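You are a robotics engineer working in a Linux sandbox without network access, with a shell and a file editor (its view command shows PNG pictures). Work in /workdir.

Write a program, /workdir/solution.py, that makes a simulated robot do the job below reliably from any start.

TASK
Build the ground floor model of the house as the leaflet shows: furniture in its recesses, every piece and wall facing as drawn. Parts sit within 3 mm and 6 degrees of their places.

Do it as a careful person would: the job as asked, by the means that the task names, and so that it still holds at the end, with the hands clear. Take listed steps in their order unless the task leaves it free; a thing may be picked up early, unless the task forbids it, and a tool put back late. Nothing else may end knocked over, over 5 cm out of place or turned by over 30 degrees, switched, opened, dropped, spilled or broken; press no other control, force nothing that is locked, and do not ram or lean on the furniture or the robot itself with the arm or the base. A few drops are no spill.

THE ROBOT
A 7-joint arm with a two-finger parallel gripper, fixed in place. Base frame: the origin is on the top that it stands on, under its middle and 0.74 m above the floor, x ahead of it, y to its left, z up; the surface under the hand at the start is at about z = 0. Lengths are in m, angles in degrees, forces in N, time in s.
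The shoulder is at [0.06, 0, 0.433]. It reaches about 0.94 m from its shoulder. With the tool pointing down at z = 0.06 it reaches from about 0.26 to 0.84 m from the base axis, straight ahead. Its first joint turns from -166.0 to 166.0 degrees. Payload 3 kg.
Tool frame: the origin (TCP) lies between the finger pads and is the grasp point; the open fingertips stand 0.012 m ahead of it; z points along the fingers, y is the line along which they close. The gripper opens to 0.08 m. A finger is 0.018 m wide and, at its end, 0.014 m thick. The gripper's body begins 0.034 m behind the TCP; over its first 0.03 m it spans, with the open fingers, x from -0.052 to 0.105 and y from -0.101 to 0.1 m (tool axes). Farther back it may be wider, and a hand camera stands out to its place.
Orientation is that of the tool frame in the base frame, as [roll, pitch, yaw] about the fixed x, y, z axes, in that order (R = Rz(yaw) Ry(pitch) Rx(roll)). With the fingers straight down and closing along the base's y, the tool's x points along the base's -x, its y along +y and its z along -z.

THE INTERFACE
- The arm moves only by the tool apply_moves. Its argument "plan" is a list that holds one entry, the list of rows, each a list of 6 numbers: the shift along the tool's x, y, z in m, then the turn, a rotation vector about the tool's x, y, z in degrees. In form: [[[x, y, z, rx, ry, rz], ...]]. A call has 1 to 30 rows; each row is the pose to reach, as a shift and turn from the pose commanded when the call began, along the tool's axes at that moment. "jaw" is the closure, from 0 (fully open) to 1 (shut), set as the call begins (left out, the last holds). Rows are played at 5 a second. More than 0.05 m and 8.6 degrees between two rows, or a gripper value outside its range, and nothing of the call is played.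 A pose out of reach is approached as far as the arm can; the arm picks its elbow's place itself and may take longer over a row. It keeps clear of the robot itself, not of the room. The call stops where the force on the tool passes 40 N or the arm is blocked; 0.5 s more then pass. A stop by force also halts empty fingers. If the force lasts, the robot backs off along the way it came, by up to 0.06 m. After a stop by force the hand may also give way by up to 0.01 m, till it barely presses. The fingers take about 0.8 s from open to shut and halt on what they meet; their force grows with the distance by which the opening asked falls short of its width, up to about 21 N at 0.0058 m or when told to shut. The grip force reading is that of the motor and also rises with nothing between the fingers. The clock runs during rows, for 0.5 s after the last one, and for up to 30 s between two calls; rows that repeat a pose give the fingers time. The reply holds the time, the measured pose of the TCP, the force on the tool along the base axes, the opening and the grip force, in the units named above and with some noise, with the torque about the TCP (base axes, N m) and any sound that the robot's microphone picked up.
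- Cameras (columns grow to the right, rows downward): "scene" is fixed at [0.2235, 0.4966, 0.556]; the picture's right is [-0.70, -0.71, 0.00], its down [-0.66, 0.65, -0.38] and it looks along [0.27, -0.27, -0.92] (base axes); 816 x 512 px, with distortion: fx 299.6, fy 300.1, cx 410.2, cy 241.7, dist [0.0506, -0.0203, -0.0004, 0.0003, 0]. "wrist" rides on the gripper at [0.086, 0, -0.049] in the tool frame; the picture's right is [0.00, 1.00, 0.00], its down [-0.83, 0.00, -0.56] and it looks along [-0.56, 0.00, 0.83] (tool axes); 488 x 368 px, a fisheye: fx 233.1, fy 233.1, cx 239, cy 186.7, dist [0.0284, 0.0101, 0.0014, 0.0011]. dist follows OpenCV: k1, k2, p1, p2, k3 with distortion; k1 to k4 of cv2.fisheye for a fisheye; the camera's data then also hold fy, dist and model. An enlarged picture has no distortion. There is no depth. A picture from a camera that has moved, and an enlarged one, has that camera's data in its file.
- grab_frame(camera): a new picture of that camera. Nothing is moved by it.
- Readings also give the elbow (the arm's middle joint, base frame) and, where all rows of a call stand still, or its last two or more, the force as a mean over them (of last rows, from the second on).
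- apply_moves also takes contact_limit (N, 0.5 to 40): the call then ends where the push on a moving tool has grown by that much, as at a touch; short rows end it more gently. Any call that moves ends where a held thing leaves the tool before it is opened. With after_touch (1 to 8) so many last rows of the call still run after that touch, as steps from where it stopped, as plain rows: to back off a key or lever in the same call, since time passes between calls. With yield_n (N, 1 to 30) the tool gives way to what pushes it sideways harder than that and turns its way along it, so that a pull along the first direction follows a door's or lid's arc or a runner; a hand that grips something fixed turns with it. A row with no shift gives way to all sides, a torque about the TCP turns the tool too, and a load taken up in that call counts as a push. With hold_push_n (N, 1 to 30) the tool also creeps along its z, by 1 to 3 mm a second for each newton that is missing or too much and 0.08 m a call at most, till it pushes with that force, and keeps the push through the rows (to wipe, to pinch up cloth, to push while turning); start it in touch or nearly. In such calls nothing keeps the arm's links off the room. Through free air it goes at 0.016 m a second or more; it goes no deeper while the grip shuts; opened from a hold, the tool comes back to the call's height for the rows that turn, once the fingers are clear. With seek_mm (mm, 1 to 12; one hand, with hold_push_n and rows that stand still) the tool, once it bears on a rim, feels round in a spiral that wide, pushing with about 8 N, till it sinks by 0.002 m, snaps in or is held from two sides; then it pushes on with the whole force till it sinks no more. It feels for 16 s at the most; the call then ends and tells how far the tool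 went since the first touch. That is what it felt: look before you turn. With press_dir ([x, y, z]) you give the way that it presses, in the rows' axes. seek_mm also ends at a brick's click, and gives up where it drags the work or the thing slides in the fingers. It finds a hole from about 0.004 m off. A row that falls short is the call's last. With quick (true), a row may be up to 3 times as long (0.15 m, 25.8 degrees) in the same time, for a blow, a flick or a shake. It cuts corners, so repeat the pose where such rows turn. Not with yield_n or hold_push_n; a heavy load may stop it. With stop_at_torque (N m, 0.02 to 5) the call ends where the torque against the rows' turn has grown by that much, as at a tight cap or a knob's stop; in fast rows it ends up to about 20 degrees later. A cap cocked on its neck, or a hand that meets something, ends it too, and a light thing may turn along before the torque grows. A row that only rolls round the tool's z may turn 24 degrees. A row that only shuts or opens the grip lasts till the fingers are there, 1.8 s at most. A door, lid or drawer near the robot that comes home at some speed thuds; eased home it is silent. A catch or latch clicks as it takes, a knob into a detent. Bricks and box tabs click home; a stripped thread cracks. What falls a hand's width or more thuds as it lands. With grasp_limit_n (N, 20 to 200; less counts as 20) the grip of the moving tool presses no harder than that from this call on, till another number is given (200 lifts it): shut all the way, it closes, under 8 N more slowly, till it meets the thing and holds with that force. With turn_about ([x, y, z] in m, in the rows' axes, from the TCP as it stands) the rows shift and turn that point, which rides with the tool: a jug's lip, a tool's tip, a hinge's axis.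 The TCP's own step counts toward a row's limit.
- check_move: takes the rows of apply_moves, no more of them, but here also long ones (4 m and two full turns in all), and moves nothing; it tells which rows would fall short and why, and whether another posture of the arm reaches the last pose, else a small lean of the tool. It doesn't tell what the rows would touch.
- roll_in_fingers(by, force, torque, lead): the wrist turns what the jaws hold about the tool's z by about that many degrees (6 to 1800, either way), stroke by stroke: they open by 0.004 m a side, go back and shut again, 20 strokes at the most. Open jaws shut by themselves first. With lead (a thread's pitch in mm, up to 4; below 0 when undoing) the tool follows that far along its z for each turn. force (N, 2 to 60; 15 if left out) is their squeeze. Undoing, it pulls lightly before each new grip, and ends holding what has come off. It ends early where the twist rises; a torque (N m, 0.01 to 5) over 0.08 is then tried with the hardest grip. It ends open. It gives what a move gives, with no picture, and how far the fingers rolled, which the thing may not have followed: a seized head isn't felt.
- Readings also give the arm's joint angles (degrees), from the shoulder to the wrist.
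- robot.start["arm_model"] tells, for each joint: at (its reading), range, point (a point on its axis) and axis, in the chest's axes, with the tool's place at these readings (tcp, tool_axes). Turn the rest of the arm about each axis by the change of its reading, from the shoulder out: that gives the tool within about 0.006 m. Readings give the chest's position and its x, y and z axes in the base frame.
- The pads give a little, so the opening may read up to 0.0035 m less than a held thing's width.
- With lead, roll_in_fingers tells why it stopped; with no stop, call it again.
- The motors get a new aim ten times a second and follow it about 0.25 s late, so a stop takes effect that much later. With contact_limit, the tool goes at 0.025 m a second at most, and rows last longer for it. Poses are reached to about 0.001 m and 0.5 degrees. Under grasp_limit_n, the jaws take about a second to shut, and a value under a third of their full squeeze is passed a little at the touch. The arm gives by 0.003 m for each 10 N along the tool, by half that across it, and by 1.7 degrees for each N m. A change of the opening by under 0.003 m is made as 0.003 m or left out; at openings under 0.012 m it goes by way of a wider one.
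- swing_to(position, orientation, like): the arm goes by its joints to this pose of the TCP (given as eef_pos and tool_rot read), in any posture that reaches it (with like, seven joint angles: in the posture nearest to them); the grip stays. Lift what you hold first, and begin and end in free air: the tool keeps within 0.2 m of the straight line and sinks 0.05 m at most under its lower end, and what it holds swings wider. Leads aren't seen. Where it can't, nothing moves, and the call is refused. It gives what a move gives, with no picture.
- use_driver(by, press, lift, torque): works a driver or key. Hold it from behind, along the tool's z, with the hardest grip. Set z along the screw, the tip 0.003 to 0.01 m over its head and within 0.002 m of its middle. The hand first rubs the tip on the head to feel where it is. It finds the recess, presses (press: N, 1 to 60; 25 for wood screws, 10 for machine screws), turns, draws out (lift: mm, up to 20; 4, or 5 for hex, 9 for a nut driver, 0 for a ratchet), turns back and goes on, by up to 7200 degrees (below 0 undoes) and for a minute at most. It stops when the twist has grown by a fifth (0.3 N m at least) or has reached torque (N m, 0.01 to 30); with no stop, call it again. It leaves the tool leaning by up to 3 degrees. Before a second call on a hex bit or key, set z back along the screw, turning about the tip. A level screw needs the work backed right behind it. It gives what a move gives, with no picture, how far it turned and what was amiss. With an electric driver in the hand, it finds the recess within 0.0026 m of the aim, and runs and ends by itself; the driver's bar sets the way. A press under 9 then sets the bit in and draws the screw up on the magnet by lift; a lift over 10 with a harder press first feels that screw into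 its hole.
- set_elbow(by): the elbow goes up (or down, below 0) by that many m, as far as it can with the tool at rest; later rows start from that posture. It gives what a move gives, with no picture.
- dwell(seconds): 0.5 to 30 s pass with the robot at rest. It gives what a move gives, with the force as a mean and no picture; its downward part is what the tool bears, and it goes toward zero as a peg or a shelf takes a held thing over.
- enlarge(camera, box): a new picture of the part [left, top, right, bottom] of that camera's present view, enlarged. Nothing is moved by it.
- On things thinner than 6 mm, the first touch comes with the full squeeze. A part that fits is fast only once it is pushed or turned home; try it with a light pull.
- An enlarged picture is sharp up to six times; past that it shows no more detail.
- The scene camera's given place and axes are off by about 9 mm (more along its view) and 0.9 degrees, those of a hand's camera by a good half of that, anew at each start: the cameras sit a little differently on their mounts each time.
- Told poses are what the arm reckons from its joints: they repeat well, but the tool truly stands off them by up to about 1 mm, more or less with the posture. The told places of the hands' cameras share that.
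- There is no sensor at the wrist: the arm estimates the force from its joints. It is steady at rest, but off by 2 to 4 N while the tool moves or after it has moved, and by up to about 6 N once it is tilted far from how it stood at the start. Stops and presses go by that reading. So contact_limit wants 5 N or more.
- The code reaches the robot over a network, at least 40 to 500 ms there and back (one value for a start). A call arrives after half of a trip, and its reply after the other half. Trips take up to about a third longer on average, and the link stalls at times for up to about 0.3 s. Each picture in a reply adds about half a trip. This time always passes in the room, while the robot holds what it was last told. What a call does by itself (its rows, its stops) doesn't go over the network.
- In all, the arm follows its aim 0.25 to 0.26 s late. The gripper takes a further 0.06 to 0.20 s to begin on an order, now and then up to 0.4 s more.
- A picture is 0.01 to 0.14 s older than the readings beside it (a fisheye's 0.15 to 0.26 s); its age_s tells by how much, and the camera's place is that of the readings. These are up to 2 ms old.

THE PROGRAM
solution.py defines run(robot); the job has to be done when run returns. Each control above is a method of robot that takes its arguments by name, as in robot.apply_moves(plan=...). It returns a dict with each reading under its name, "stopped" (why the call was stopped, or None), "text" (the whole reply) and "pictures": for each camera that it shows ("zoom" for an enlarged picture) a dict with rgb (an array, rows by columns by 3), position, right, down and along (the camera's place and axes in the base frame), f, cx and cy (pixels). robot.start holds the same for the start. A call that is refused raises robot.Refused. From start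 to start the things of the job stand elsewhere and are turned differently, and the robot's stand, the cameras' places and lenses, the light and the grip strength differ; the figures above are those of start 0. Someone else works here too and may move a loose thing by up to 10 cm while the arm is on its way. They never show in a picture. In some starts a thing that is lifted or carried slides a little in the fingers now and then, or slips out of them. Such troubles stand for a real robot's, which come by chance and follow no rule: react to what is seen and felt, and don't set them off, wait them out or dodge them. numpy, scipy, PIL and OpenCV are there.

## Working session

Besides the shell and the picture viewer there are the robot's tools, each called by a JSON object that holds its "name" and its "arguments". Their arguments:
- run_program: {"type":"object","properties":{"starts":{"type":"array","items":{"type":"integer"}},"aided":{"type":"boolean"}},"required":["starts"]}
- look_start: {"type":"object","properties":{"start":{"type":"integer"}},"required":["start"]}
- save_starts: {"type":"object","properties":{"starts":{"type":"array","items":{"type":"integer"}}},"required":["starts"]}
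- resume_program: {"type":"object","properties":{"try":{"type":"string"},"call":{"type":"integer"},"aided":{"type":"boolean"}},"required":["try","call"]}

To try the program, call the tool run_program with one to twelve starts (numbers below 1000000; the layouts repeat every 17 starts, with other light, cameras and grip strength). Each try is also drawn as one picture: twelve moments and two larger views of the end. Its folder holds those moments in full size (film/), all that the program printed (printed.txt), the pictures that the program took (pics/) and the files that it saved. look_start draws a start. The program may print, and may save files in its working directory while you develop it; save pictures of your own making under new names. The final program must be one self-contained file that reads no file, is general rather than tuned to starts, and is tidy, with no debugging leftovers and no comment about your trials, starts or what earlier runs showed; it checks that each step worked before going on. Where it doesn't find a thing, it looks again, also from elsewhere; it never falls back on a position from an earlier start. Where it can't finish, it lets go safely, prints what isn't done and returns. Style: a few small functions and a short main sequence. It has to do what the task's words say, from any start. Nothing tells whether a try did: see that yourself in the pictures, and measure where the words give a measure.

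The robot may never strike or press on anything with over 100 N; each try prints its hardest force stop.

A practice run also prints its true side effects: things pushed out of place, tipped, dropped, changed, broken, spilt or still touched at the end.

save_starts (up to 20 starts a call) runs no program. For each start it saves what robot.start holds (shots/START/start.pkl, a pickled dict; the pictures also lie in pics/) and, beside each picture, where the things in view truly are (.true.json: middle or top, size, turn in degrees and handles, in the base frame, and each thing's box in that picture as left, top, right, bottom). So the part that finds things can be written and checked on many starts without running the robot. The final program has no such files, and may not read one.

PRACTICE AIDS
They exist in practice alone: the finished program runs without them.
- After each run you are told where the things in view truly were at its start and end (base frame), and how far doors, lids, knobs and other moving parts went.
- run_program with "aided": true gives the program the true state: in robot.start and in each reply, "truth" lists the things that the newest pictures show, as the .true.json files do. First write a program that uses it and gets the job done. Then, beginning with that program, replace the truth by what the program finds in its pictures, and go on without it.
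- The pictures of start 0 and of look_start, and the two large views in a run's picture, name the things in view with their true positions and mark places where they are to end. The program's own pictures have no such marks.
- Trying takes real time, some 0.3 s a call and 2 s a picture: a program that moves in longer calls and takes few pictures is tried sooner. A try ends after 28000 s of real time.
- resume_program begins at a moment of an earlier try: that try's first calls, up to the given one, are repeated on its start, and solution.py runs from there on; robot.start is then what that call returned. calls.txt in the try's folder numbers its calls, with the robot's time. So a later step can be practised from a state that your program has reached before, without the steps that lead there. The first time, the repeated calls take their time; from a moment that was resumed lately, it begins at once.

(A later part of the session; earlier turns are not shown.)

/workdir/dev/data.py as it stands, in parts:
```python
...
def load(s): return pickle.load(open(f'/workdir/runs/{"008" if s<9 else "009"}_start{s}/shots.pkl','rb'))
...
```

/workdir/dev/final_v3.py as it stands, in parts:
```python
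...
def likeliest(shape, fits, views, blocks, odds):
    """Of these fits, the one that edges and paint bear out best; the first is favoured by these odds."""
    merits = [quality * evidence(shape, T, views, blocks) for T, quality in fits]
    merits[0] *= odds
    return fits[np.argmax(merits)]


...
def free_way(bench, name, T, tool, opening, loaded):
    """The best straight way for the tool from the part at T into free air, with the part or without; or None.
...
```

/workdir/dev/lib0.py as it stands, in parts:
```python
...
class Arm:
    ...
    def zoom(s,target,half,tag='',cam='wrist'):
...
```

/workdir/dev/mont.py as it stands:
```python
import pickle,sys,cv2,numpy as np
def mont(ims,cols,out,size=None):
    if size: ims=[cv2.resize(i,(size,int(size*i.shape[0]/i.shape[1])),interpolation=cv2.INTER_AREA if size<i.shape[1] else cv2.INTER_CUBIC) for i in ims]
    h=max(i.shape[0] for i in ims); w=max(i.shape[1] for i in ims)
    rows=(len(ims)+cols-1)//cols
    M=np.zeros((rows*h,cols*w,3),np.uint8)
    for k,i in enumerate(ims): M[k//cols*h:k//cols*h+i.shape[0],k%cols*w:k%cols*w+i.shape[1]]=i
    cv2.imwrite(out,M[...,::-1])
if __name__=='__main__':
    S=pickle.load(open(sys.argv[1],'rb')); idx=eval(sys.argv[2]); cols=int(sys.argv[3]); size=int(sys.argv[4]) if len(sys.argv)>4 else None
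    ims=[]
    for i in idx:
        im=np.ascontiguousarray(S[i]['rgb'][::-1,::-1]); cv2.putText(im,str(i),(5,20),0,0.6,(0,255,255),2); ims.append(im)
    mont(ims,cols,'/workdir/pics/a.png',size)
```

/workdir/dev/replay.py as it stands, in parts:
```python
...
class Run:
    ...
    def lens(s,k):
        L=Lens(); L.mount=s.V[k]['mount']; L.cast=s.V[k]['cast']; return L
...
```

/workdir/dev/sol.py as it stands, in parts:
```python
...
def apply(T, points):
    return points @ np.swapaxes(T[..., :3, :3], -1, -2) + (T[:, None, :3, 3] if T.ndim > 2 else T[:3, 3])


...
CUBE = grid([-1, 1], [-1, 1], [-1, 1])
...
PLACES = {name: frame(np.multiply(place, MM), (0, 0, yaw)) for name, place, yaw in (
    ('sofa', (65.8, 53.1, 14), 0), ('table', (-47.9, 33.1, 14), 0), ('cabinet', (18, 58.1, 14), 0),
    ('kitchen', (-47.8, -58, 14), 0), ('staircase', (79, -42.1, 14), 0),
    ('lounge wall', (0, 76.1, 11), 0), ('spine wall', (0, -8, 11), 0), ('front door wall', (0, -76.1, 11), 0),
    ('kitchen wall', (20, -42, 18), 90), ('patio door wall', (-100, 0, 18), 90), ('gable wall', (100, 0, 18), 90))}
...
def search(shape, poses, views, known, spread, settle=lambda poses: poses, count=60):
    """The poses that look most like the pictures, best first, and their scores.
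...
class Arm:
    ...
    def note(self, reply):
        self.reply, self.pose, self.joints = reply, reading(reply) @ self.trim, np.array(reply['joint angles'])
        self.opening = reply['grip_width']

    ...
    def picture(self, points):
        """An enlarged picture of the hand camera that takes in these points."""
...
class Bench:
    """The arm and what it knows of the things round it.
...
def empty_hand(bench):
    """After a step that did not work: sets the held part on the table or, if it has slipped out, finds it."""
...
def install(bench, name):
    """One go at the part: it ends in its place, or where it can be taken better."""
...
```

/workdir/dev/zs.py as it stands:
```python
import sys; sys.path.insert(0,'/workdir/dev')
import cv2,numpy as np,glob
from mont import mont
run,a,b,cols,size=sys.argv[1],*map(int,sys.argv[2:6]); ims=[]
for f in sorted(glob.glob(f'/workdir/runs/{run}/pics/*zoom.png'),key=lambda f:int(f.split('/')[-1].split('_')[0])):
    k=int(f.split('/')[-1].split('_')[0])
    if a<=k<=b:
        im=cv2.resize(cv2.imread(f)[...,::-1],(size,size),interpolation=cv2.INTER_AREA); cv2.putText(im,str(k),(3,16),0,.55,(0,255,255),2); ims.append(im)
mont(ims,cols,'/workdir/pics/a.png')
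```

View /workdir/pics/a.png

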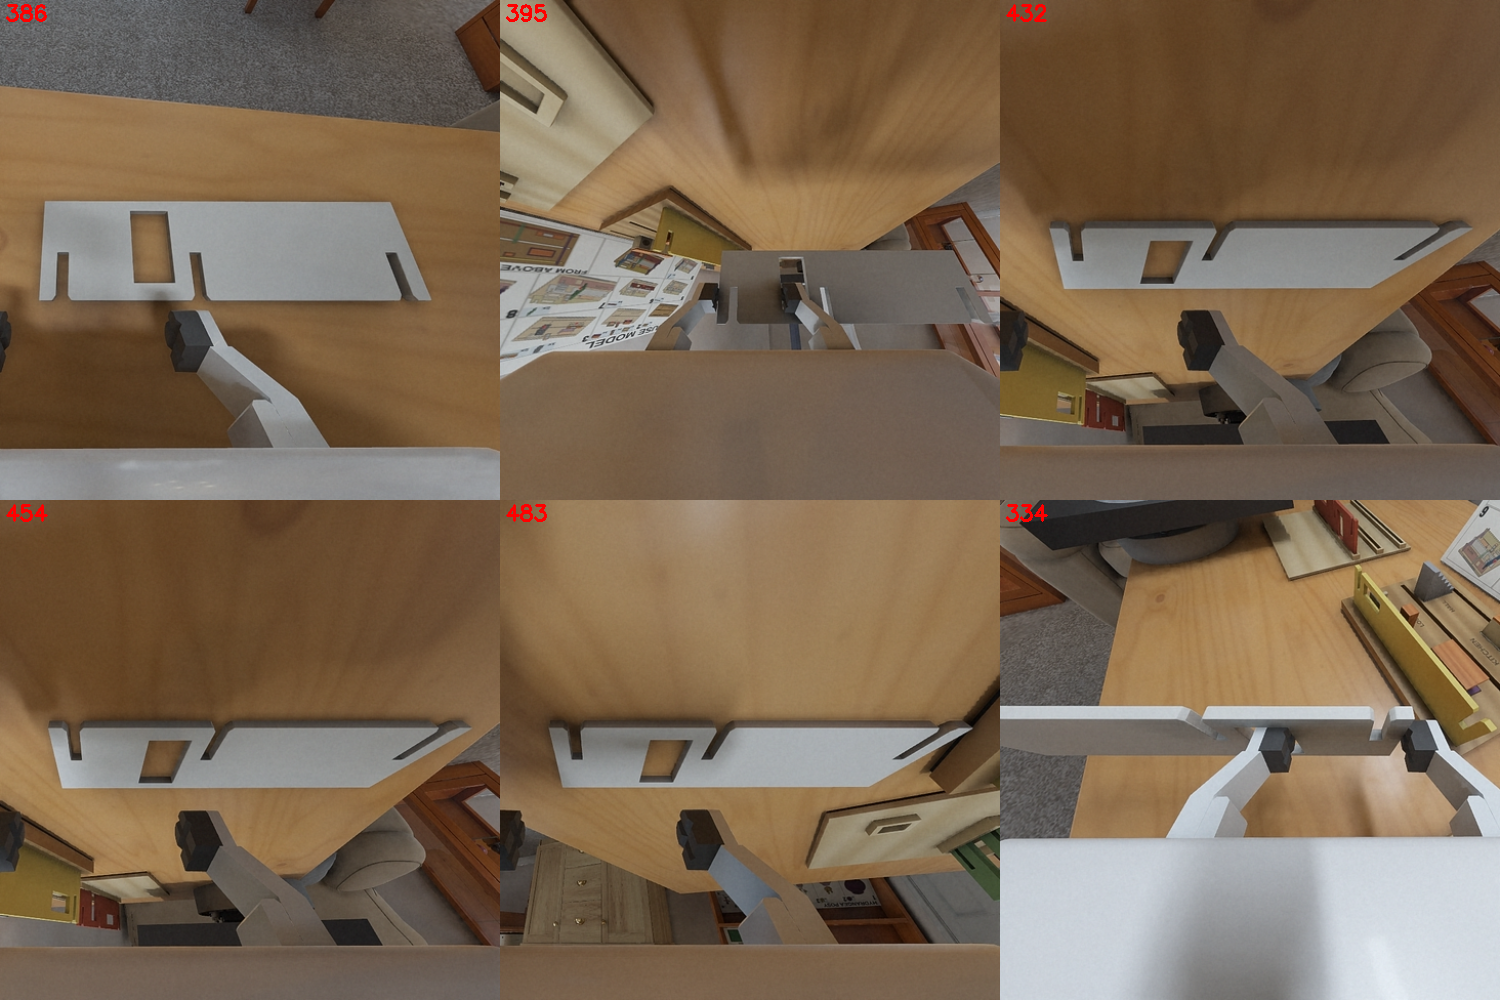

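```bash
cd /workdir && python3 - <<'E'
import glob,re
for f in sorted(glob.glob('runs/0[12]*/log.txt')):
    L=open(f).read().split('\n')
    for i,l in enumerate(L):
        if re.match(r'  plan .*wall (PARK|final)',l):
            m=re.search(r'tilt (\d+) (\d+) w([\d.]+)',l)
            if not m or float(m[3])<7: continue
            j=i+1
            while j<len(L) and not L[j].startswith(('>>','==','  plan')) and '!!' not in L[j]: j+=1
            w=[re.search(r' w([\d.]+)',x)[1] for x in L[i+1:j] if "'jaw': 1.0" in x]
            print(f[5:-8],l[7:95],'| w',w,'|',L[j].strip()[:50] if j<len(L) and '!!' in L[j] else 'ok')
E
```

```text
017_start10 lounge wall PARK c15.5 tilt 23 0 w63.0 o70.0 a72 [  0. -12.  32.] in [ 0. 20. 46.] up [  | w ['61.8'] | ok
017_start10 lounge wall PARK c48.3 tilt 52 38 w27.0 o34.0 a20 [100. -13.  50.] in [24. 32. 31.] up [ | w ['26.2'] | ok
018_start29 lounge wall PARK c47.3 tilt 53 37 w27.0 o34.0 a32 [100. -12.  50.] in [-19. -35.  30.] u | w ['26.2'] | ok
024_start1 lounge wall PARK c31.1 tilt 0 0 w63.0 o70.0 a40 [108. -12.  32.] in [-0. -0. 50.] up [ 0 | w ['62.0'] | ok
024_start1 lounge wall PARK c43.2 tilt 52 38 w27.0 o34.0 a32 [100. -12.  50.] in [-11.  38.  30.] u | w ['26.0'] | ok
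024_start1 patio door wall PARK c20.3 tilt 33 0 w56.0 o63.0 a56 [ 6. 11. 28.] in [-19.  19.  42.] u | w ['54.8'] | ok
024_start1 patio door wall PARK c38.8 tilt 22 68 w32.5 o39.5 a44 [73. 12. 34.] in [ 5. 18. 46.] up  | w ['30.0'] | ok
024_start15 patio door wall PARK c18.1 tilt 24 0 w56.0 o63.0 a56 [  0. -12.  28.] in [  2. -20.  46. | w ['55.2'] | ok
024_start15 patio door wall PARK c43.1 tilt 23 68 w32.5 o39.5 a28 [ 73. -13.  36.] in [ 10. -17.  46 | w ['29.9'] | ok
024_start2 patio door wall PARK c17.4 tilt 0 0 w56.0 o63.0 a72 [-24. -12.  28.] in [-0. -0. 50.] up | w ['54.6'] | ok
024_start2 patio door wall PARK c39.1 tilt 23 68 w32.5 o39.5 a44 [ 73. -12.  34.] in [  1. -19.  46 | w ['29.6'] | ok
024_start2 patio door wall PARK c18.9 tilt 1 0 w56.0 o63.0 a56 [  6. -12.  28.] in [-0.  0. 50.] up | w ['55.0'] | ok
024_start2 patio door wall PARK c43.3 tilt 53 38 w32.5 o39.5 a32 [ 73. -12.  38.] in [-22.  33.  30 | w ['30.0'] | ok
024_start3 patio door wall PARK c22.4 tilt 20 0 w32.5 o39.5 a72 [ 73. -12.  28.] in [ 12. -12.  47. | w ['29.9'] | ok
024_start3 patio door wall PARK c46.6 tilt 52 38 w32.5 o39.5 a20 [ 73. -13.  38.] in [-29.  27.  30 | w ['30.3'] | ok
024_start8 spine wall PARK c25.7 tilt 14 0 w55.0 o62.0 a72 [ 86. -12.  38.] in [ 4. 11. 49.] up [ 0 | w ['54.0'] | ok
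024_start8 spine wall PARK c41.9 tilt 53 38 w55.0 o62.0 a32 [ 86. -12.  42.] in [-1. 40. 30.] up [  | w ['54.3'] | ok
025_start16 front door wall PARK c44.3 tilt 15 23 w37.0 o44.0 a28 [-94. -13.  46.] in [ -2. -13.  48 | w ['33.8'] | ok
025_start16 front door wall PARK c38.2 tilt 15 75 w53.0 o60.0 a48 [ 86. -12.  44.] in [ -6. -11.  48 | w ['52.0'] | ok
025_start16 gable wall PARK c25.8 tilt 0 0 w56.0 o63.0 a72 [-42. -12.  28.] in [-0.  0. 50.] up [ 0. | w ['55.1'] | ok
025_start16 gable wall PARK c47.6 tilt 23 68 w43.0 o50.0 a28 [ 68. -13.  40.] in [  0. -19.  46.] up | w ['41.9'] | ok
025_start16 gable wall PARK c17.1 tilt 0 0 w56.0 o63.0 a72 [  6. -12.  28.] in [ 0. -0. 50.] up [ 0. | w ['55.1'] | ok
025_start16 gable wall PARK c47.7 tilt 53 38 w43.0 o50.0 a20 [ 68. -13.  40.] in [19. 35. 30.] up [  | w ['42.1'] | ok
025_start3 lounge wall PARK c18.4 tilt 22 0 w63.0 o70.0 a72 [-18.  11.  32.] in [14. 12. 46.] up [  | w ['62.1'] | ok
025_start3 lounge wall PARK c50.6 tilt 53 38 w27.0 o34.0 a20 [100.  13.  50.] in [-12.  38.  30.] u | w ['26.4'] | ok
025_start6 front door wall PARK c45.1 tilt 15 75 w53.0 o60.0 a32 [86. 13. 44.] in [  1. -13.  48.]  | w ['51.9', '0.0'] | !! put the arm was stopped on its way
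025_start6 front door wall PARK c25.2 tilt 23 68 w53.0 o60.0 a116 [86.  4. 40.] in [  2. -19.  46.] | w ['52.4'] | ok
025_start6 gable wall PARK c42.0 tilt 2 8 w56.0 o63.0 a36 [-90. -11.  28.] in [-1. -1. 50.] up [ 0. | w ['55.0'] | ok
025_start6 gable wall PARK c46.4 tilt 52 38 w43.0 o50.0 a32 [ 68. -12.  40.] in [  1. -40.  30.] up | w ['42.1'] | ok
025_start9 gable wall PARK c46.3 tilt 38 53 w43.0 o50.0 a32 [ 68. -12.  36.] in [ -6. -30.  39.] up | w ['42.1'] | ok
025_start9 gable wall PARK c52.5 tilt 53 38 w43.0 o50.0 a20 [ 68. -13.  40.] in [-1. 40. 30.] up [  | w ['41.9', '0.0'] | !! put the arm was stopped on its way
025_start9 gable wall PARK c16.9 tilt 0 0 w56.0 o63.0 a72 [  6. -12.  28.] in [-0.  0. 50.] up [ 0. | w [] | !! take it has moved
025_start9 gable wall PARK c19.2 tilt 0 0 w56.0 o63.0 a72 [  6. -12.  28.] in [-0.  0. 50.] up [ 0. | w ['54.8'] | ok
025_start9 gable wall PARK c46.2 tilt 53 38 w43.0 o50.0 a32 [ 68. -12.  40.] in [19. 35. 30.] up [  | w ['42.1'] | ok
```

```bash
cd /workdir; grep -c "slipped out" runs/0{26,27,28,30,31,32,33}*/printed.txt | grep -v ":0"
```

```text
runs/026_start61/printed.txt:1
runs/027_start67/printed.txt:1
runs/027_start70/printed.txt:4
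runs/028_start73/printed.txt:1
runs/028_start76/printed.txt:1
runs/028_start77/printed.txt:2
runs/031_start103/printed.txt:2
runs/031_start84/printed.txt:2
runs/031_start87/printed.txt:2
runs/031_start89/printed.txt:2
runs/032_start90/printed.txt:5
runs/032_start91/printed.txt:2
runs/032_start93/printed.txt:3
runs/033_start94/printed.txt:2
runs/033_start95/printed.txt:5
runs/033_start97/printed.txt:1
```

```bash
cd /workdir
python3 - <<'E'
import glob
z=sorted(int(f.split('/')[-1].split('_')[0]) for f in glob.glob('runs/033_start95/pics/*zoom.png'))
c=[l.split() for l in open('runs/033_start95/calls.txt')]
e=[x for x in c if x[-1]=='enlarge']
print(len(z),len(e)); print([(a,b[0]) for a,b in zip(z,e) if a>400])
E
cat dev/hook_drop.py; ls dev; ls runs | grep -i -E "^01[2-4]"; head -5 runs/013_start10/printed.txt
```

```text
102 102
[(402, '353'), (407, '358'), (410, '361'), (417, '367'), (420, '370'), (422, '372'), (427, '377'), (432, '382'), (439, '388'), (444, '393'), (446, '395'), (451, '400'), (454, '403'), (465, '413'), (468, '416'), (472, '420'), (476, '424'), (483, '430'), (491, '438'), (494, '441'), (498, '445'), (504, '450')]


# ======== development hook: lets parts go on the way, to practise the recovery
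_R = np.random.default_rng(); _dropped = set()
DROP = [_R.choice(list(RACKS['long board'])), _R.choice(list(RACKS['cross board']))]
_travel = Bench.travel
def _dropping(self, goal):
    if self.held in DROP and self.held not in _dropped and self.plan.final:
        joints, spare = self.arm.solve(goal[None]); way = self.route(joints[0])
        if way is not None:
            _dropped.add(self.held); k = min(len(way), int(_R.uniform(0.05, 1.15) * len(way)) + 1)
            self.arm.move(self.arm.links(way[:k])[0], step=0.048)
            log('  INJECT', self.held, k, len(way), (self.arm.pose[:3, 3] * 1e3).round())
            self.arm.grip(self.arm.opening + 0.02); self.arm.grip(0)
            raise Trouble('the arm was stopped on its way')
    return _travel(self, goal)
Bench.travel = _dropping
CAP = 3300
F0.pkl
F1.pkl
F10.pkl
F11.pkl
F12.pkl
F13.pkl
F14.pkl
F15.pkl
F16.pkl
F2.pkl
F3.pkl
F4.pkl
F5.pkl
F6.pkl
F7.pkl
F8.pkl
F9.pkl
G.pkl
R0.pkl
R1.pkl
R10.pkl
R11.pkl
R12.pkl
R13.pkl
R14.pkl
R15.pkl
R16.pkl
R2.pkl
R3.pkl
R4.pkl
R5.pkl
R6.pkl
R7.pkl
R8.pkl
R9.pkl
__pycache__
bundle.py
chk.py
core0.py
core1.py
data.py
dims.py
final_v1.py
final_v2.py
final_v3.py
fix005.npy
hook_body.py
hook_collect.py
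hook_drop.py
hook_log.py
hook_mem.py
hook_track.py
lg
lib0.py
mont.py
par
pics.py
replay.py
shapes0.py
show.py
sol.py
t1.py
t2.py
t3.py
t4.py
t5.py
t6.py
t7.py
truth.py
zs.py
012_start10
013_start10
014_start10
```

{"name": "save_starts", "arguments": {"starts": [95]}}

```text
shots/95: start.pkl, pics/000_scene.true.json, pics/000_wrist.true.json
```

```bash
cd /workdir && cat > dev/hook_r95.py <<'E'


# ======== development hook: goes on from the fallen spine wall of start 95
def _peek(bench):
    a = bench.arm
    log('   peek', 'w%.1f' % (a.opening * 1e3), a.reply['finger_force'], a.reply['force'], a.reply['ft_torque'])
    a.picture(apply(a.pose, CUBE * [0.02, 0.05, 0.015]))
_lift = lift
def lift(bench):
    _peek(bench); _lift(bench); _peek(bench)
def _go(robot):
    now = robot.dwell(seconds=0.5)
    robot.start = pickle.load(open('/workdir/shots/95/start.pkl', 'rb'))
    bench = Bench(robot); bench.arm.note(now)
    bench.arm.lens.mount, bench.arm.lens.cast, bench.poses, out = pickle.load(open('/tmp/c95.pkl', 'rb'))
    bench.poses['spine wall'] = out['427']; bench.placed = set(list(PLACES)[:6]); bench.taken = bench.placed | {'spine wall'}; bench.fallen = {'spine wall'}
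    for _ in range(ROUNDS):
        try:
            if bench.held: empty_hand(bench)
            else: install(bench, 'spine wall')
        except Trouble as why: print(why)
        if 'spine wall' in bench.placed: break
        bench.tries['spine wall'] += 1
ROUNDS = 5
_run = _go
E
./build log r95; cat /tmp/c95.pkl > dev/c95.pkl; python3 - <<'E'
import base64,pickle,numpy as np
# inline the data, as the program may not see these folders
s=open('/workdir/dev/hook_r95.py').read()
st=pickle.load(open('/workdir/shots/10/start.pkl','rb')); print(st.keys())
E
```

```text
dict_keys(['stopped', 'text', 'time', 'eef_pos', 'tool_rot', 'force', 'ft_torque', 'grip_width', 'finger_force', 'joint angles', 'elbow', 'chest position', 'chest axes', 'pictures', 'arm_model'])
```

```bash
cd /workdir && python3 - <<'E'
import pickle,numpy as np
st=pickle.load(open('shots/95/start.pkl','rb'))
w={k:(v.tolist() if isinstance(v,np.ndarray) else v) for k,v in st['pictures']['wrist'].items() if k!='rgb'}
st={k:v for k,v in st.items() if k not in('pictures','text')}; st['pictures']={'wrist':w}
m,c,P,out=pickle.load(open('/tmp/c95.pkl','rb'))
P['spine wall']=out['427']
s=open('dev/hook_r95.py').read()
s=s.replace("pickle.load(open('/workdir/shots/95/start.pkl', 'rb'))",repr(st)+"; robot.start['pictures']['wrist']['rgb'] = np.zeros((368, 488, 3))")
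s=s.replace("bench.poses, out = pickle.load(open('/tmp/c95.pkl', 'rb'))","bench.poses = np.array(%r), np.array(%r), {k: np.array(v) for k, v in %r.items()}"%(m.tolist(),np.array(c).tolist(),{k:v.tolist() for k,v in P.items()}))
s=s.replace("bench.poses['spine wall'] = out['427']; ","")
open('dev/hook_r95.py','w').write(s)
E
./build log r95; tail -22 solution.py | cut -c1-160
```

```text
def _peek(bench):
    a = bench.arm
    log('   peek', 'w%.1f' % (a.opening * 1e3), a.reply['finger_force'], a.reply['force'], a.reply['ft_torque'])
    a.picture(apply(a.pose, CUBE * [0.02, 0.05, 0.015]))
_lift = lift
def lift(bench):
    _peek(bench); _lift(bench); _peek(bench)
def _go(robot):
    now = robot.dwell(seconds=0.5)
    robot.start = {'stopped': None, 'time': 0.0, 'eef_pos': [0.4531, 0.1126, 0.2973], 'tool_rot': [-180.0, 0.0, 180.0], 'force': [0.0, 0.0, 0.0], 'ft_torque': [
    bench = Bench(robot); bench.arm.note(now)
    bench.arm.lens.mount, bench.arm.lens.cast, bench.poses = np.array([[0.9999932120347214, 0.0006712349170709224, 0.0036228894775981904, -0.0002504605082065055
    bench.placed = set(list(PLACES)[:6]); bench.taken = bench.placed | {'spine wall'}; bench.fallen = {'spine wall'}
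    for _ in range(ROUNDS):
        try:
            if bench.held: empty_hand(bench)
            else: install(bench, 'spine wall')
        except Trouble as why: print(why)
        if 'spine wall' in bench.placed: break
        bench.tries['spine wall'] += 1
ROUNDS = 5
_run = _go
```

{"name": "resume_program", "arguments": {"try": "033_start95", "call": 377, "aided": true}}

```text
start 95: the program ran to its end; ended at 1334 s after 64 calls; force stops 0; side effects: house spine is still touched; picture: runs/035_start95/film.png
truly, at the start (base frame, m): model base middle [0.467, 0.317, 0.009], turned -179.0 degrees; front door wall middle [0.127, 0.294, 0.04], turned 0.0 degrees; spine wall middle [0.127, 0.344, 0.04], turned 0.0 degrees; lounge wall middle [0.127, 0.394, 0.04], turned 0.0 degrees; kitchen wall middle [0.755, 0.3, 0.036], turned 0.0 degrees; patio door wall middle [0.755, 0.35, 0.036], turned 0.0 degrees; gable wall middle [0.755, 0.4, 0.036], turned 0.0 degrees; model table middle [0.232, 0.244, 0.023], turned 144.0 degrees; model kitchen middle [0.317, 0.12, 0.017], turned 77.0 degrees; model cabinet middle [0.728, 0.252, 0.037], turned -143.0 degrees; model sofa middle [0.719, 0.126, 0.017], turned 85.0 degrees; model staircase middle [0.783, 0.152, 0.031], turned 158.0 degrees
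truly, at the end (base frame, m): model base middle [0.467, 0.317, 0.009], turned -179.0 degrees; front door wall middle [0.127, 0.294, 0.04], turned 0.0 degrees; spine wall middle [0.602, -0.073, 0.196], turned -114.0 degrees; lounge wall middle [0.468, 0.241, 0.043], turned -179.0 degrees; kitchen wall middle [0.755, 0.3, 0.036], turned 0.0 degrees; patio door wall middle [0.755, 0.35, 0.036], turned 0.0 degrees; gable wall middle [0.755, 0.4, 0.036], turned 0.0 degrees; model table middle [0.515, 0.285, 0.029], turned -179.0 degrees; model kitchen middle [0.514, 0.376, 0.031], turned 1.0 degrees; model cabinet middle [0.449, 0.259, 0.043], turned -179.0 degrees; model sofa middle [0.401, 0.264, 0.031], turned -179.0 degrees; model staircase middle [0.387, 0.358, 0.04], turned -179.0 degrees
the hand is empty
spine wall: it has slipped out of the fingers
the arm was stopped on its way
spine wall: it has slipped out of the fingers
the arm was stopped on its way
```

```bash
cd /workdir && cp dev/final_v3.py solution.py; cut -c1-230 runs/035_start95/log.txt; python3 dev/zs.py 035_start95 0 999 7 225
```

```text
>> spine wall call 1 real 559
  recognise spine wall [0, 1] 0.61 0.46 [541.5  45.5   2.8] yaw 67.9 tilt 90.2
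  seated False
  plan spine wall PARK c37.7 tilt 15 75 w55.0 o62.0 a32 [86. 13. 44.] in [12. -5. 48.] up [ 0.  0. 50.] 19s
    #9 apply_moves {'jaw': 0.16249999999999998} F [-2.0, 0.3, -1.4] w66.5   
    fit approach spine wall v [2] q 0.86 [ 0.2  0.5  0.3 -0.1 -0.1  0.1]
    fit approach spine wall v [2, 0, 1] q 0.81 [ 0.   0.2  0.  -0.  -0.   0. ]
    #12 apply_moves {'contact_limit': 8} F [0.6, -1.5, 0.7] w66.5   
    #13 apply_moves {'jaw': 1.0} F [-0.3, 0.4, 0.6] w53.9   
   peek w53.9 36.5 [-0.3, 0.4, 0.6] [0.08, -0.1, -0.03]
    #15 apply_moves {} F [-0.5, -0.2, -0.7] w0.0 [   9.1   -5.3   54.1    2.6 -126.4 -126.3] stopped in row 8: the held thing left the tool; the commanded pose is now the measured one 
    #16 apply_moves {'jaw': 1.0} F [-0.2, 0.0, -0.7] w0.0 [   9.2   -5.2   53.8    2.6 -126.4 -126.3]  
  !! take the hand is empty
  !! install the hand is empty
  recognise spine wall [6, 7] 0.56 0.40 [543.   44.    2.9] yaw 67.9 tilt 90.1
  find_again spine wall True [585. 120.  66.] cpu 7
>> spine wall call 30 real 627
  seated False
  plan spine wall PARK c35.6 tilt 15 75 w55.0 o62.0 a48 [86. 12. 44.] in [12. -5. 48.] up [ 0.  0. 50.] 9s
    #31 apply_moves {'jaw': 0.16249999999999998} F [1.0, 1.4, -0.1] w67.3   
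    fit approach spine wall v [8] q 0.85 [ 0.2  0.5 -0.2  0.  -0.  -0. ]
    fit approach spine wall v [8, 6, 7] q 0.76 [-0.   0.3 -0.1 -0.   0.  -0. ]
    #34 apply_moves {'contact_limit': 8} F [-0.5, 0.5, -0.2] w67.3   
    #35 apply_moves {'jaw': 1.0} F [-0.2, 0.6, -0.4] w53.9   
   peek w53.9 37.0 [-0.2, 0.6, -0.4] [-0.1, 0.12, -0.06]
   peek w53.9 37.6 [-0.2, 0.0, -1.0] [0.0, -0.03, -0.21]
    #40 apply_moves {} F [-0.3, 0.0, 1.8] w0.0 [ -4.6   0.2 129.5   1.8   4.3   1.6] heard: thud stopped in row 21: the held thing left the tool; the commanded pose is now the 
    #41 apply_moves {'jaw': 1.0} F [-0.4, 0.1, 1.8] w0.0 [ -4.6   0.1 129.6   1.6   4.3   1.6]  
  !! put the arm was stopped on its way
  !! install the arm was stopped on its way
  recognise spine wall [13, 14] 0.60 0.43 [473.6  53.5   3. ] yaw -125.5 tilt 90.1
  find_again spine wall True [498. -18. 167.] cpu 7
>> spine wall call 52 real 681
  seated False
  plan spine wall PARK c48.6 tilt 53 38 w55.0 o62.0 a20 [86. 13. 42.] in [-32.  23.  30.] up [ 0.  0. 50.] 10s
    #53 apply_moves {'jaw': 0.16249999999999998} F [0.9, 0.1, -0.2] w67.3   
    fit approach spine wall v [15] q 0.85 [-0.1  0.1 -0.3 -0.1  0.   0. ]
    fit approach spine wall v [15, 13, 14] q 0.80 [-0.   0.3 -0.2  0.1  0.   0. ]
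    #57 apply_moves {'contact_limit': 8} F [-0.2, -3.5, -0.5] w67.3   
    #58 apply_moves {'jaw': 1.0} F [-0.1, -3.5, -0.5] w54.1   
   peek w54.1 37.5 [-0.1, -3.5, -0.5] [0.02, -0.06, 0.31]
   peek w54.1 36.5 [0.5, -2.6, -3.3] [0.04, -0.11, 0.0]
    #63 apply_moves {} F [-1.3, -1.8, -2.2] w53.9 [183.   61.1 199.5  55.9 -59.6 -15.8] out of reach, approached as far as the arm can: row 10 (row 10: joint 5, 6 at its end (1 i 
    #64 apply_moves {} F [-0.3, -1.5, -2.2] w53.9 [164.1  89.7 186.5  51.8 -45.6  -7.5] out of reach, approached as far as the arm can: row 7 (row 7: joint 5, 6 at its end (1 is  
  !! put the arm was stopped on its way
  !! install the arm was stopped on its way
real 155 cpu 57 mem 426
```

View /workdir/pics/a.png

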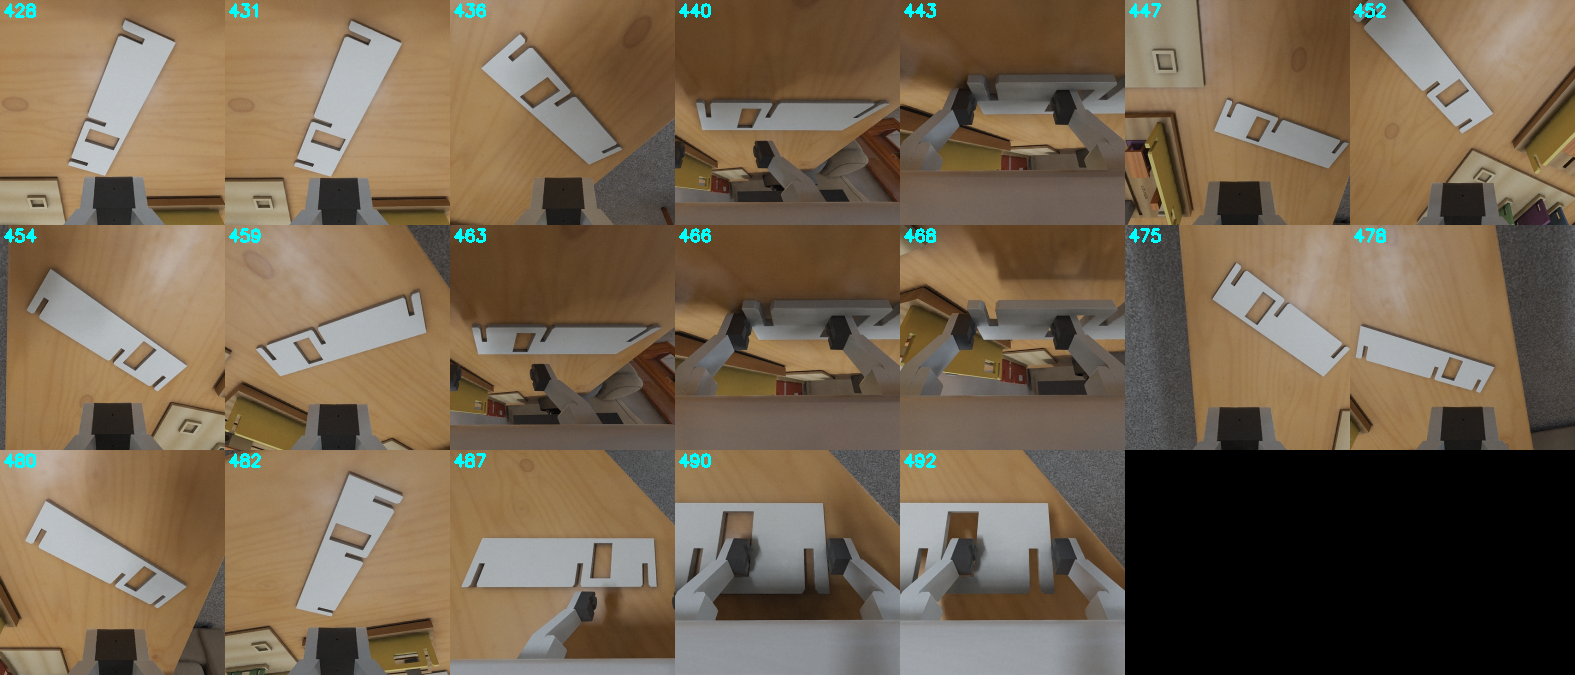

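```bash
cd /workdir && python3 - <<'E'
import pickle,re,glob
L=pickle.load(open('runs/035_start95/log.pkl','rb'))
for n,k,o,t in L['events']:
    if n>=55: print(n,k,re.search(r'joint angles: .*',t)[0],re.search(r'eef_pos: .*',t)[0],re.search(r'elbow: .*',t)[0],'|',t.split('\n')[-1][:600] if n>62 else '')
print(pickle.load(open('shots/95/start.pkl','rb'))['arm_model']['range'])
for f in sorted(glob.glob('runs/0[23]*/printed.txt')):
    T=open(f).read().split('\n')
    for a,b in zip(T,T[1:]):
        if 'stopped on its way' in a and 'slipped' not in b: print(f,a,'|',b)
E
grep -c "out of reach" runs/02*/log.txt | grep -v ":0"
```

```text
55 apply_moves joint angles: [64.2, 47.2, -31.1, 150.7, -126.8, 37.3, 29.9] eef_pos: [0.3821, 0.012, 0.0461] elbow: [0.2201, 0.2338, 0.5961] | 
57 apply_moves joint angles: [57.3, 54.3, -29.9, 143.5, -132.8, 38.3, 33.3] eef_pos: [0.4162, -0.0114, 0.0161] elbow: [0.2561, 0.2292, 0.5589] | 
58 apply_moves joint angles: [57.2, 54.3, -29.9, 143.5, -132.9, 38.3, 33.4] eef_pos: [0.4162, -0.0113, 0.016] elbow: [0.2561, 0.2292, 0.5589] | 
60 apply_moves joint angles: [61.1, 45.0, -36.0, 149.6, -133.9, 36.1, 29.1] eef_pos: [0.416, -0.0111, 0.0664] elbow: [0.2329, 0.214, 0.6091] | 
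62 apply_moves joint angles: [74.9, 62.6, -86.2, 136.7, -114.7, -11.4, -18.2] eef_pos: [0.5283, -0.1272, 0.2651] elbow: [0.213, 0.2521, 0.574] | 
63 apply_moves joint angles: [63.1, 66.7, -74.1, 113.2, -163.4, -32.7, 26.0] eef_pos: [0.5335, -0.1269, 0.2674] elbow: [0.266, 0.2309, 0.5371] | chest axes: [[1.0, 0.0, 0.0], [0.0, 1.0, 0.0], [0.0, 0.0, 1.0]]
64 apply_moves joint angles: [51.3, 56.1, -65.9, 105.3, -164.8, -32.7, 9.3] eef_pos: [0.5756, -0.1272, 0.2593] elbow: [0.2939, 0.1719, 0.581] | chest axes: [[1.0, -0.0001, 0.0], [0.0001, 1.0, 0.0], [0.0, 0.0, 1.0]]
[[-164.0, 164.0], [-99.0, 99.0], [-164.0, 164.0], [6.0, 174.0], [-164.0, 164.0], [-33.0, 179.0], [-209.0, 119.0]]
runs/022_start45/printed.txt sofa: the arm was stopped on its way | sofa: the hand is empty
runs/024_start15/printed.txt gable wall: the arm was stopped on its way | gable wall: the arm was stopped on its way
runs/024_start15/printed.txt gable wall: the arm was stopped on its way | lounge wall: the cross board is not to be seen
runs/026_start61/printed.txt sofa: the arm was stopped on its way | The ground floor is built.
runs/035_start95/printed.txt the arm was stopped on its way | 
```

```bash
cd /workdir && cat build && wc -l src/*.py solution.py && cmp solution.py dev/final_v3.py && echo same && cat src/90_main.py
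```

```text
#!/bin/bash
cd /workdir; cat src/*.py > solution.py; cp solution.py dev/sol.py
for h in "$@"; do cat dev/hook_$h.py >> solution.py; done
python3 -c "import ast;ast.parse(open('/workdir/solution.py').read())"
   235 src/10_geometry.py
   113 src/20_things.py
   231 src/30_vision.py
   107 src/40_arm.py
   115 src/50_bench.py
   212 src/60_finding.py
   201 src/70_gripping.py
   197 src/80_placing.py
   134 src/90_main.py
  1545 solution.py
  3090 total
same
# ---------------------------------------------------------------- the job

def locate(bench, name):
    """Makes sure that there are close pictures of the part, wherever it now is. A wall may have gone with its board."""
    if name in bench.poses and name not in bench.views:
        place = apply(bench.poses[name], SHAPES[name].middle)
        if not inspect(bench, name) and (name in bench.taken or 'wall' not in name):
            find_again(bench, name, place)
    if name not in bench.views:
        survey(bench)
    if name not in bench.views and not (name in bench.poses and inspect(bench, name)):
        bench.taken.add(name)
        bench.fallen.add(name)
        bench.tries[name] += 2
        raise Trouble('it is not to be found')


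def review(bench):
    """Looks the house over; a part that does not show in its place no longer counts as placed."""
    for last in (False, True):
        views, (shape, blocks) = [], bench.house()
        for steepness in (85, 65):
            views.append(bench.look(apply(bench.poses['base'], 0.03 * UP), 0.15, 0.3, None, steepness, unlike=views))
        guesses = bench.poses['base'] @ frame(grid(*[[0, -0.006, 0.006]] * 2, [0]))
        T, quality = best_fit(shape, guesses, views, blocks, (14, 10, 7, 5, 3, 2), (5, 5, 0.5, 0.1, 0.1, 2))
        if quality > 0.6 or last:
            break
        find_base(bench)
    bench.move_base(T)
    for name in sorted(bench.placed):
        is_seated(bench, name, views)


def empty_hand(bench):
    """After a step that did not work: sets the held part on the table or, if it has slipped out, finds it."""
    arm, name = bench.arm, bench.held
    if arm.opening > SHUT:
        arm.move(raised(arm.pose, max(0, 0.1 - (arm.pose @ bench.hold)[2, 3])), step=0.008)
        plan_to_park(bench)
        put(bench)
    else:
        print(f'{name}: it has slipped out of the fingers')
        bench.held = None
        bench.fallen.add(name)
        find_again(bench, name, arm.pose[:3, 3])


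def check(bench, name):
    """Makes sure that the part just let go of is seated; a raised end shows only from the side."""
    view = close_up(bench, name, bench.poses[name])
    if not is_seated(bench, name, [view, look_at(bench, name, [view], 50)]):
        raise Trouble('it is not seated')


def carry(bench, name):
    """Moves the part as planned, and notes a grip that did not work, unless the part merely slipped out."""
    try:
        take(bench, name)
        put(bench)
        if bench.plan.final:
            check(bench, name)
    except Trouble:
        if bench.arm.opening > SHUT or not bench.held:
            bench.failed[name].append(bench.plan.grip.pose)
        raise


def make_room(bench, name):
    """Stands the nearest loose part somewhere else."""
    hull = (bench.poses[name] @ SHAPES[name].hull)[None]
    gap, other = min([(clearance(hull, bench.poses[other] @ SHAPES[other].hull, 0.1)[0], other)
                      for other in missing(bench) if other != name and other in bench.poses], default=(1, None))
    if gap < 0.07:
        locate(bench, other)
        goals = parking_places(bench, other, RESTS[0])
        bench.plan = best_plan(bench, other, bench.poses[other], grips_of(other), goals)
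    if not bench.plan.grip:
        raise Trouble('there is no way to take hold of it')
    carry(bench, other)


def install(bench, name):
    """One go at the part: it ends in its place, or where it can be taken better."""
    locate(bench, name)
    if is_seated(bench, name, bench.views[name]):
        return
    bench.plan = plan_for(bench, name)
    if not bench.plan.grip:
        del bench.views[name]
        return make_room(bench, name)
    carry(bench, name)


def missing(bench):
    return [name for name in PLACES if name not in bench.placed]


def build(bench):
    """Puts the parts in, in the leaflet's order. The house is looked over after any mishap, and at the end."""
    doubt = False
    while todo := missing(bench):
        name = bench.held or todo[0]
        if bench.tries[name] > 12:
            raise Trouble(f'the {name} could not be put in')
        try:
            if bench.held:
                empty_hand(bench)
                doubt = True
            else:
                install(bench, name)
            if doubt and not bench.fallen or not missing(bench):
                review(bench)
                doubt = False
        except (Trouble, bench.arm.robot.Refused) as why:
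            print(f'{name}: {why}')
        bench.tries[name] += 1


def let_go(arm):
    """Lowers what the hand holds till it bears on something, opens the hand and draws back."""
    arm.move(raised(arm.pose, -arm.pose[2, 3]), step=0.005, contact_limit=6)
    arm.grip(arm.opening + 0.01)
    arm.move(arm.pose @ frame((0, 0, -0.08)), step=0.01)


def run(robot):
    bench = Bench(robot)
    try:
        build(bench)
    except Trouble as why:
        print(f'Stopped: {why}')
        if bench.held:
            let_go(bench.arm)
    print('Not in place: ' + ', '.join(missing(bench)) if missing(bench) else 'The ground floor is built.')
```

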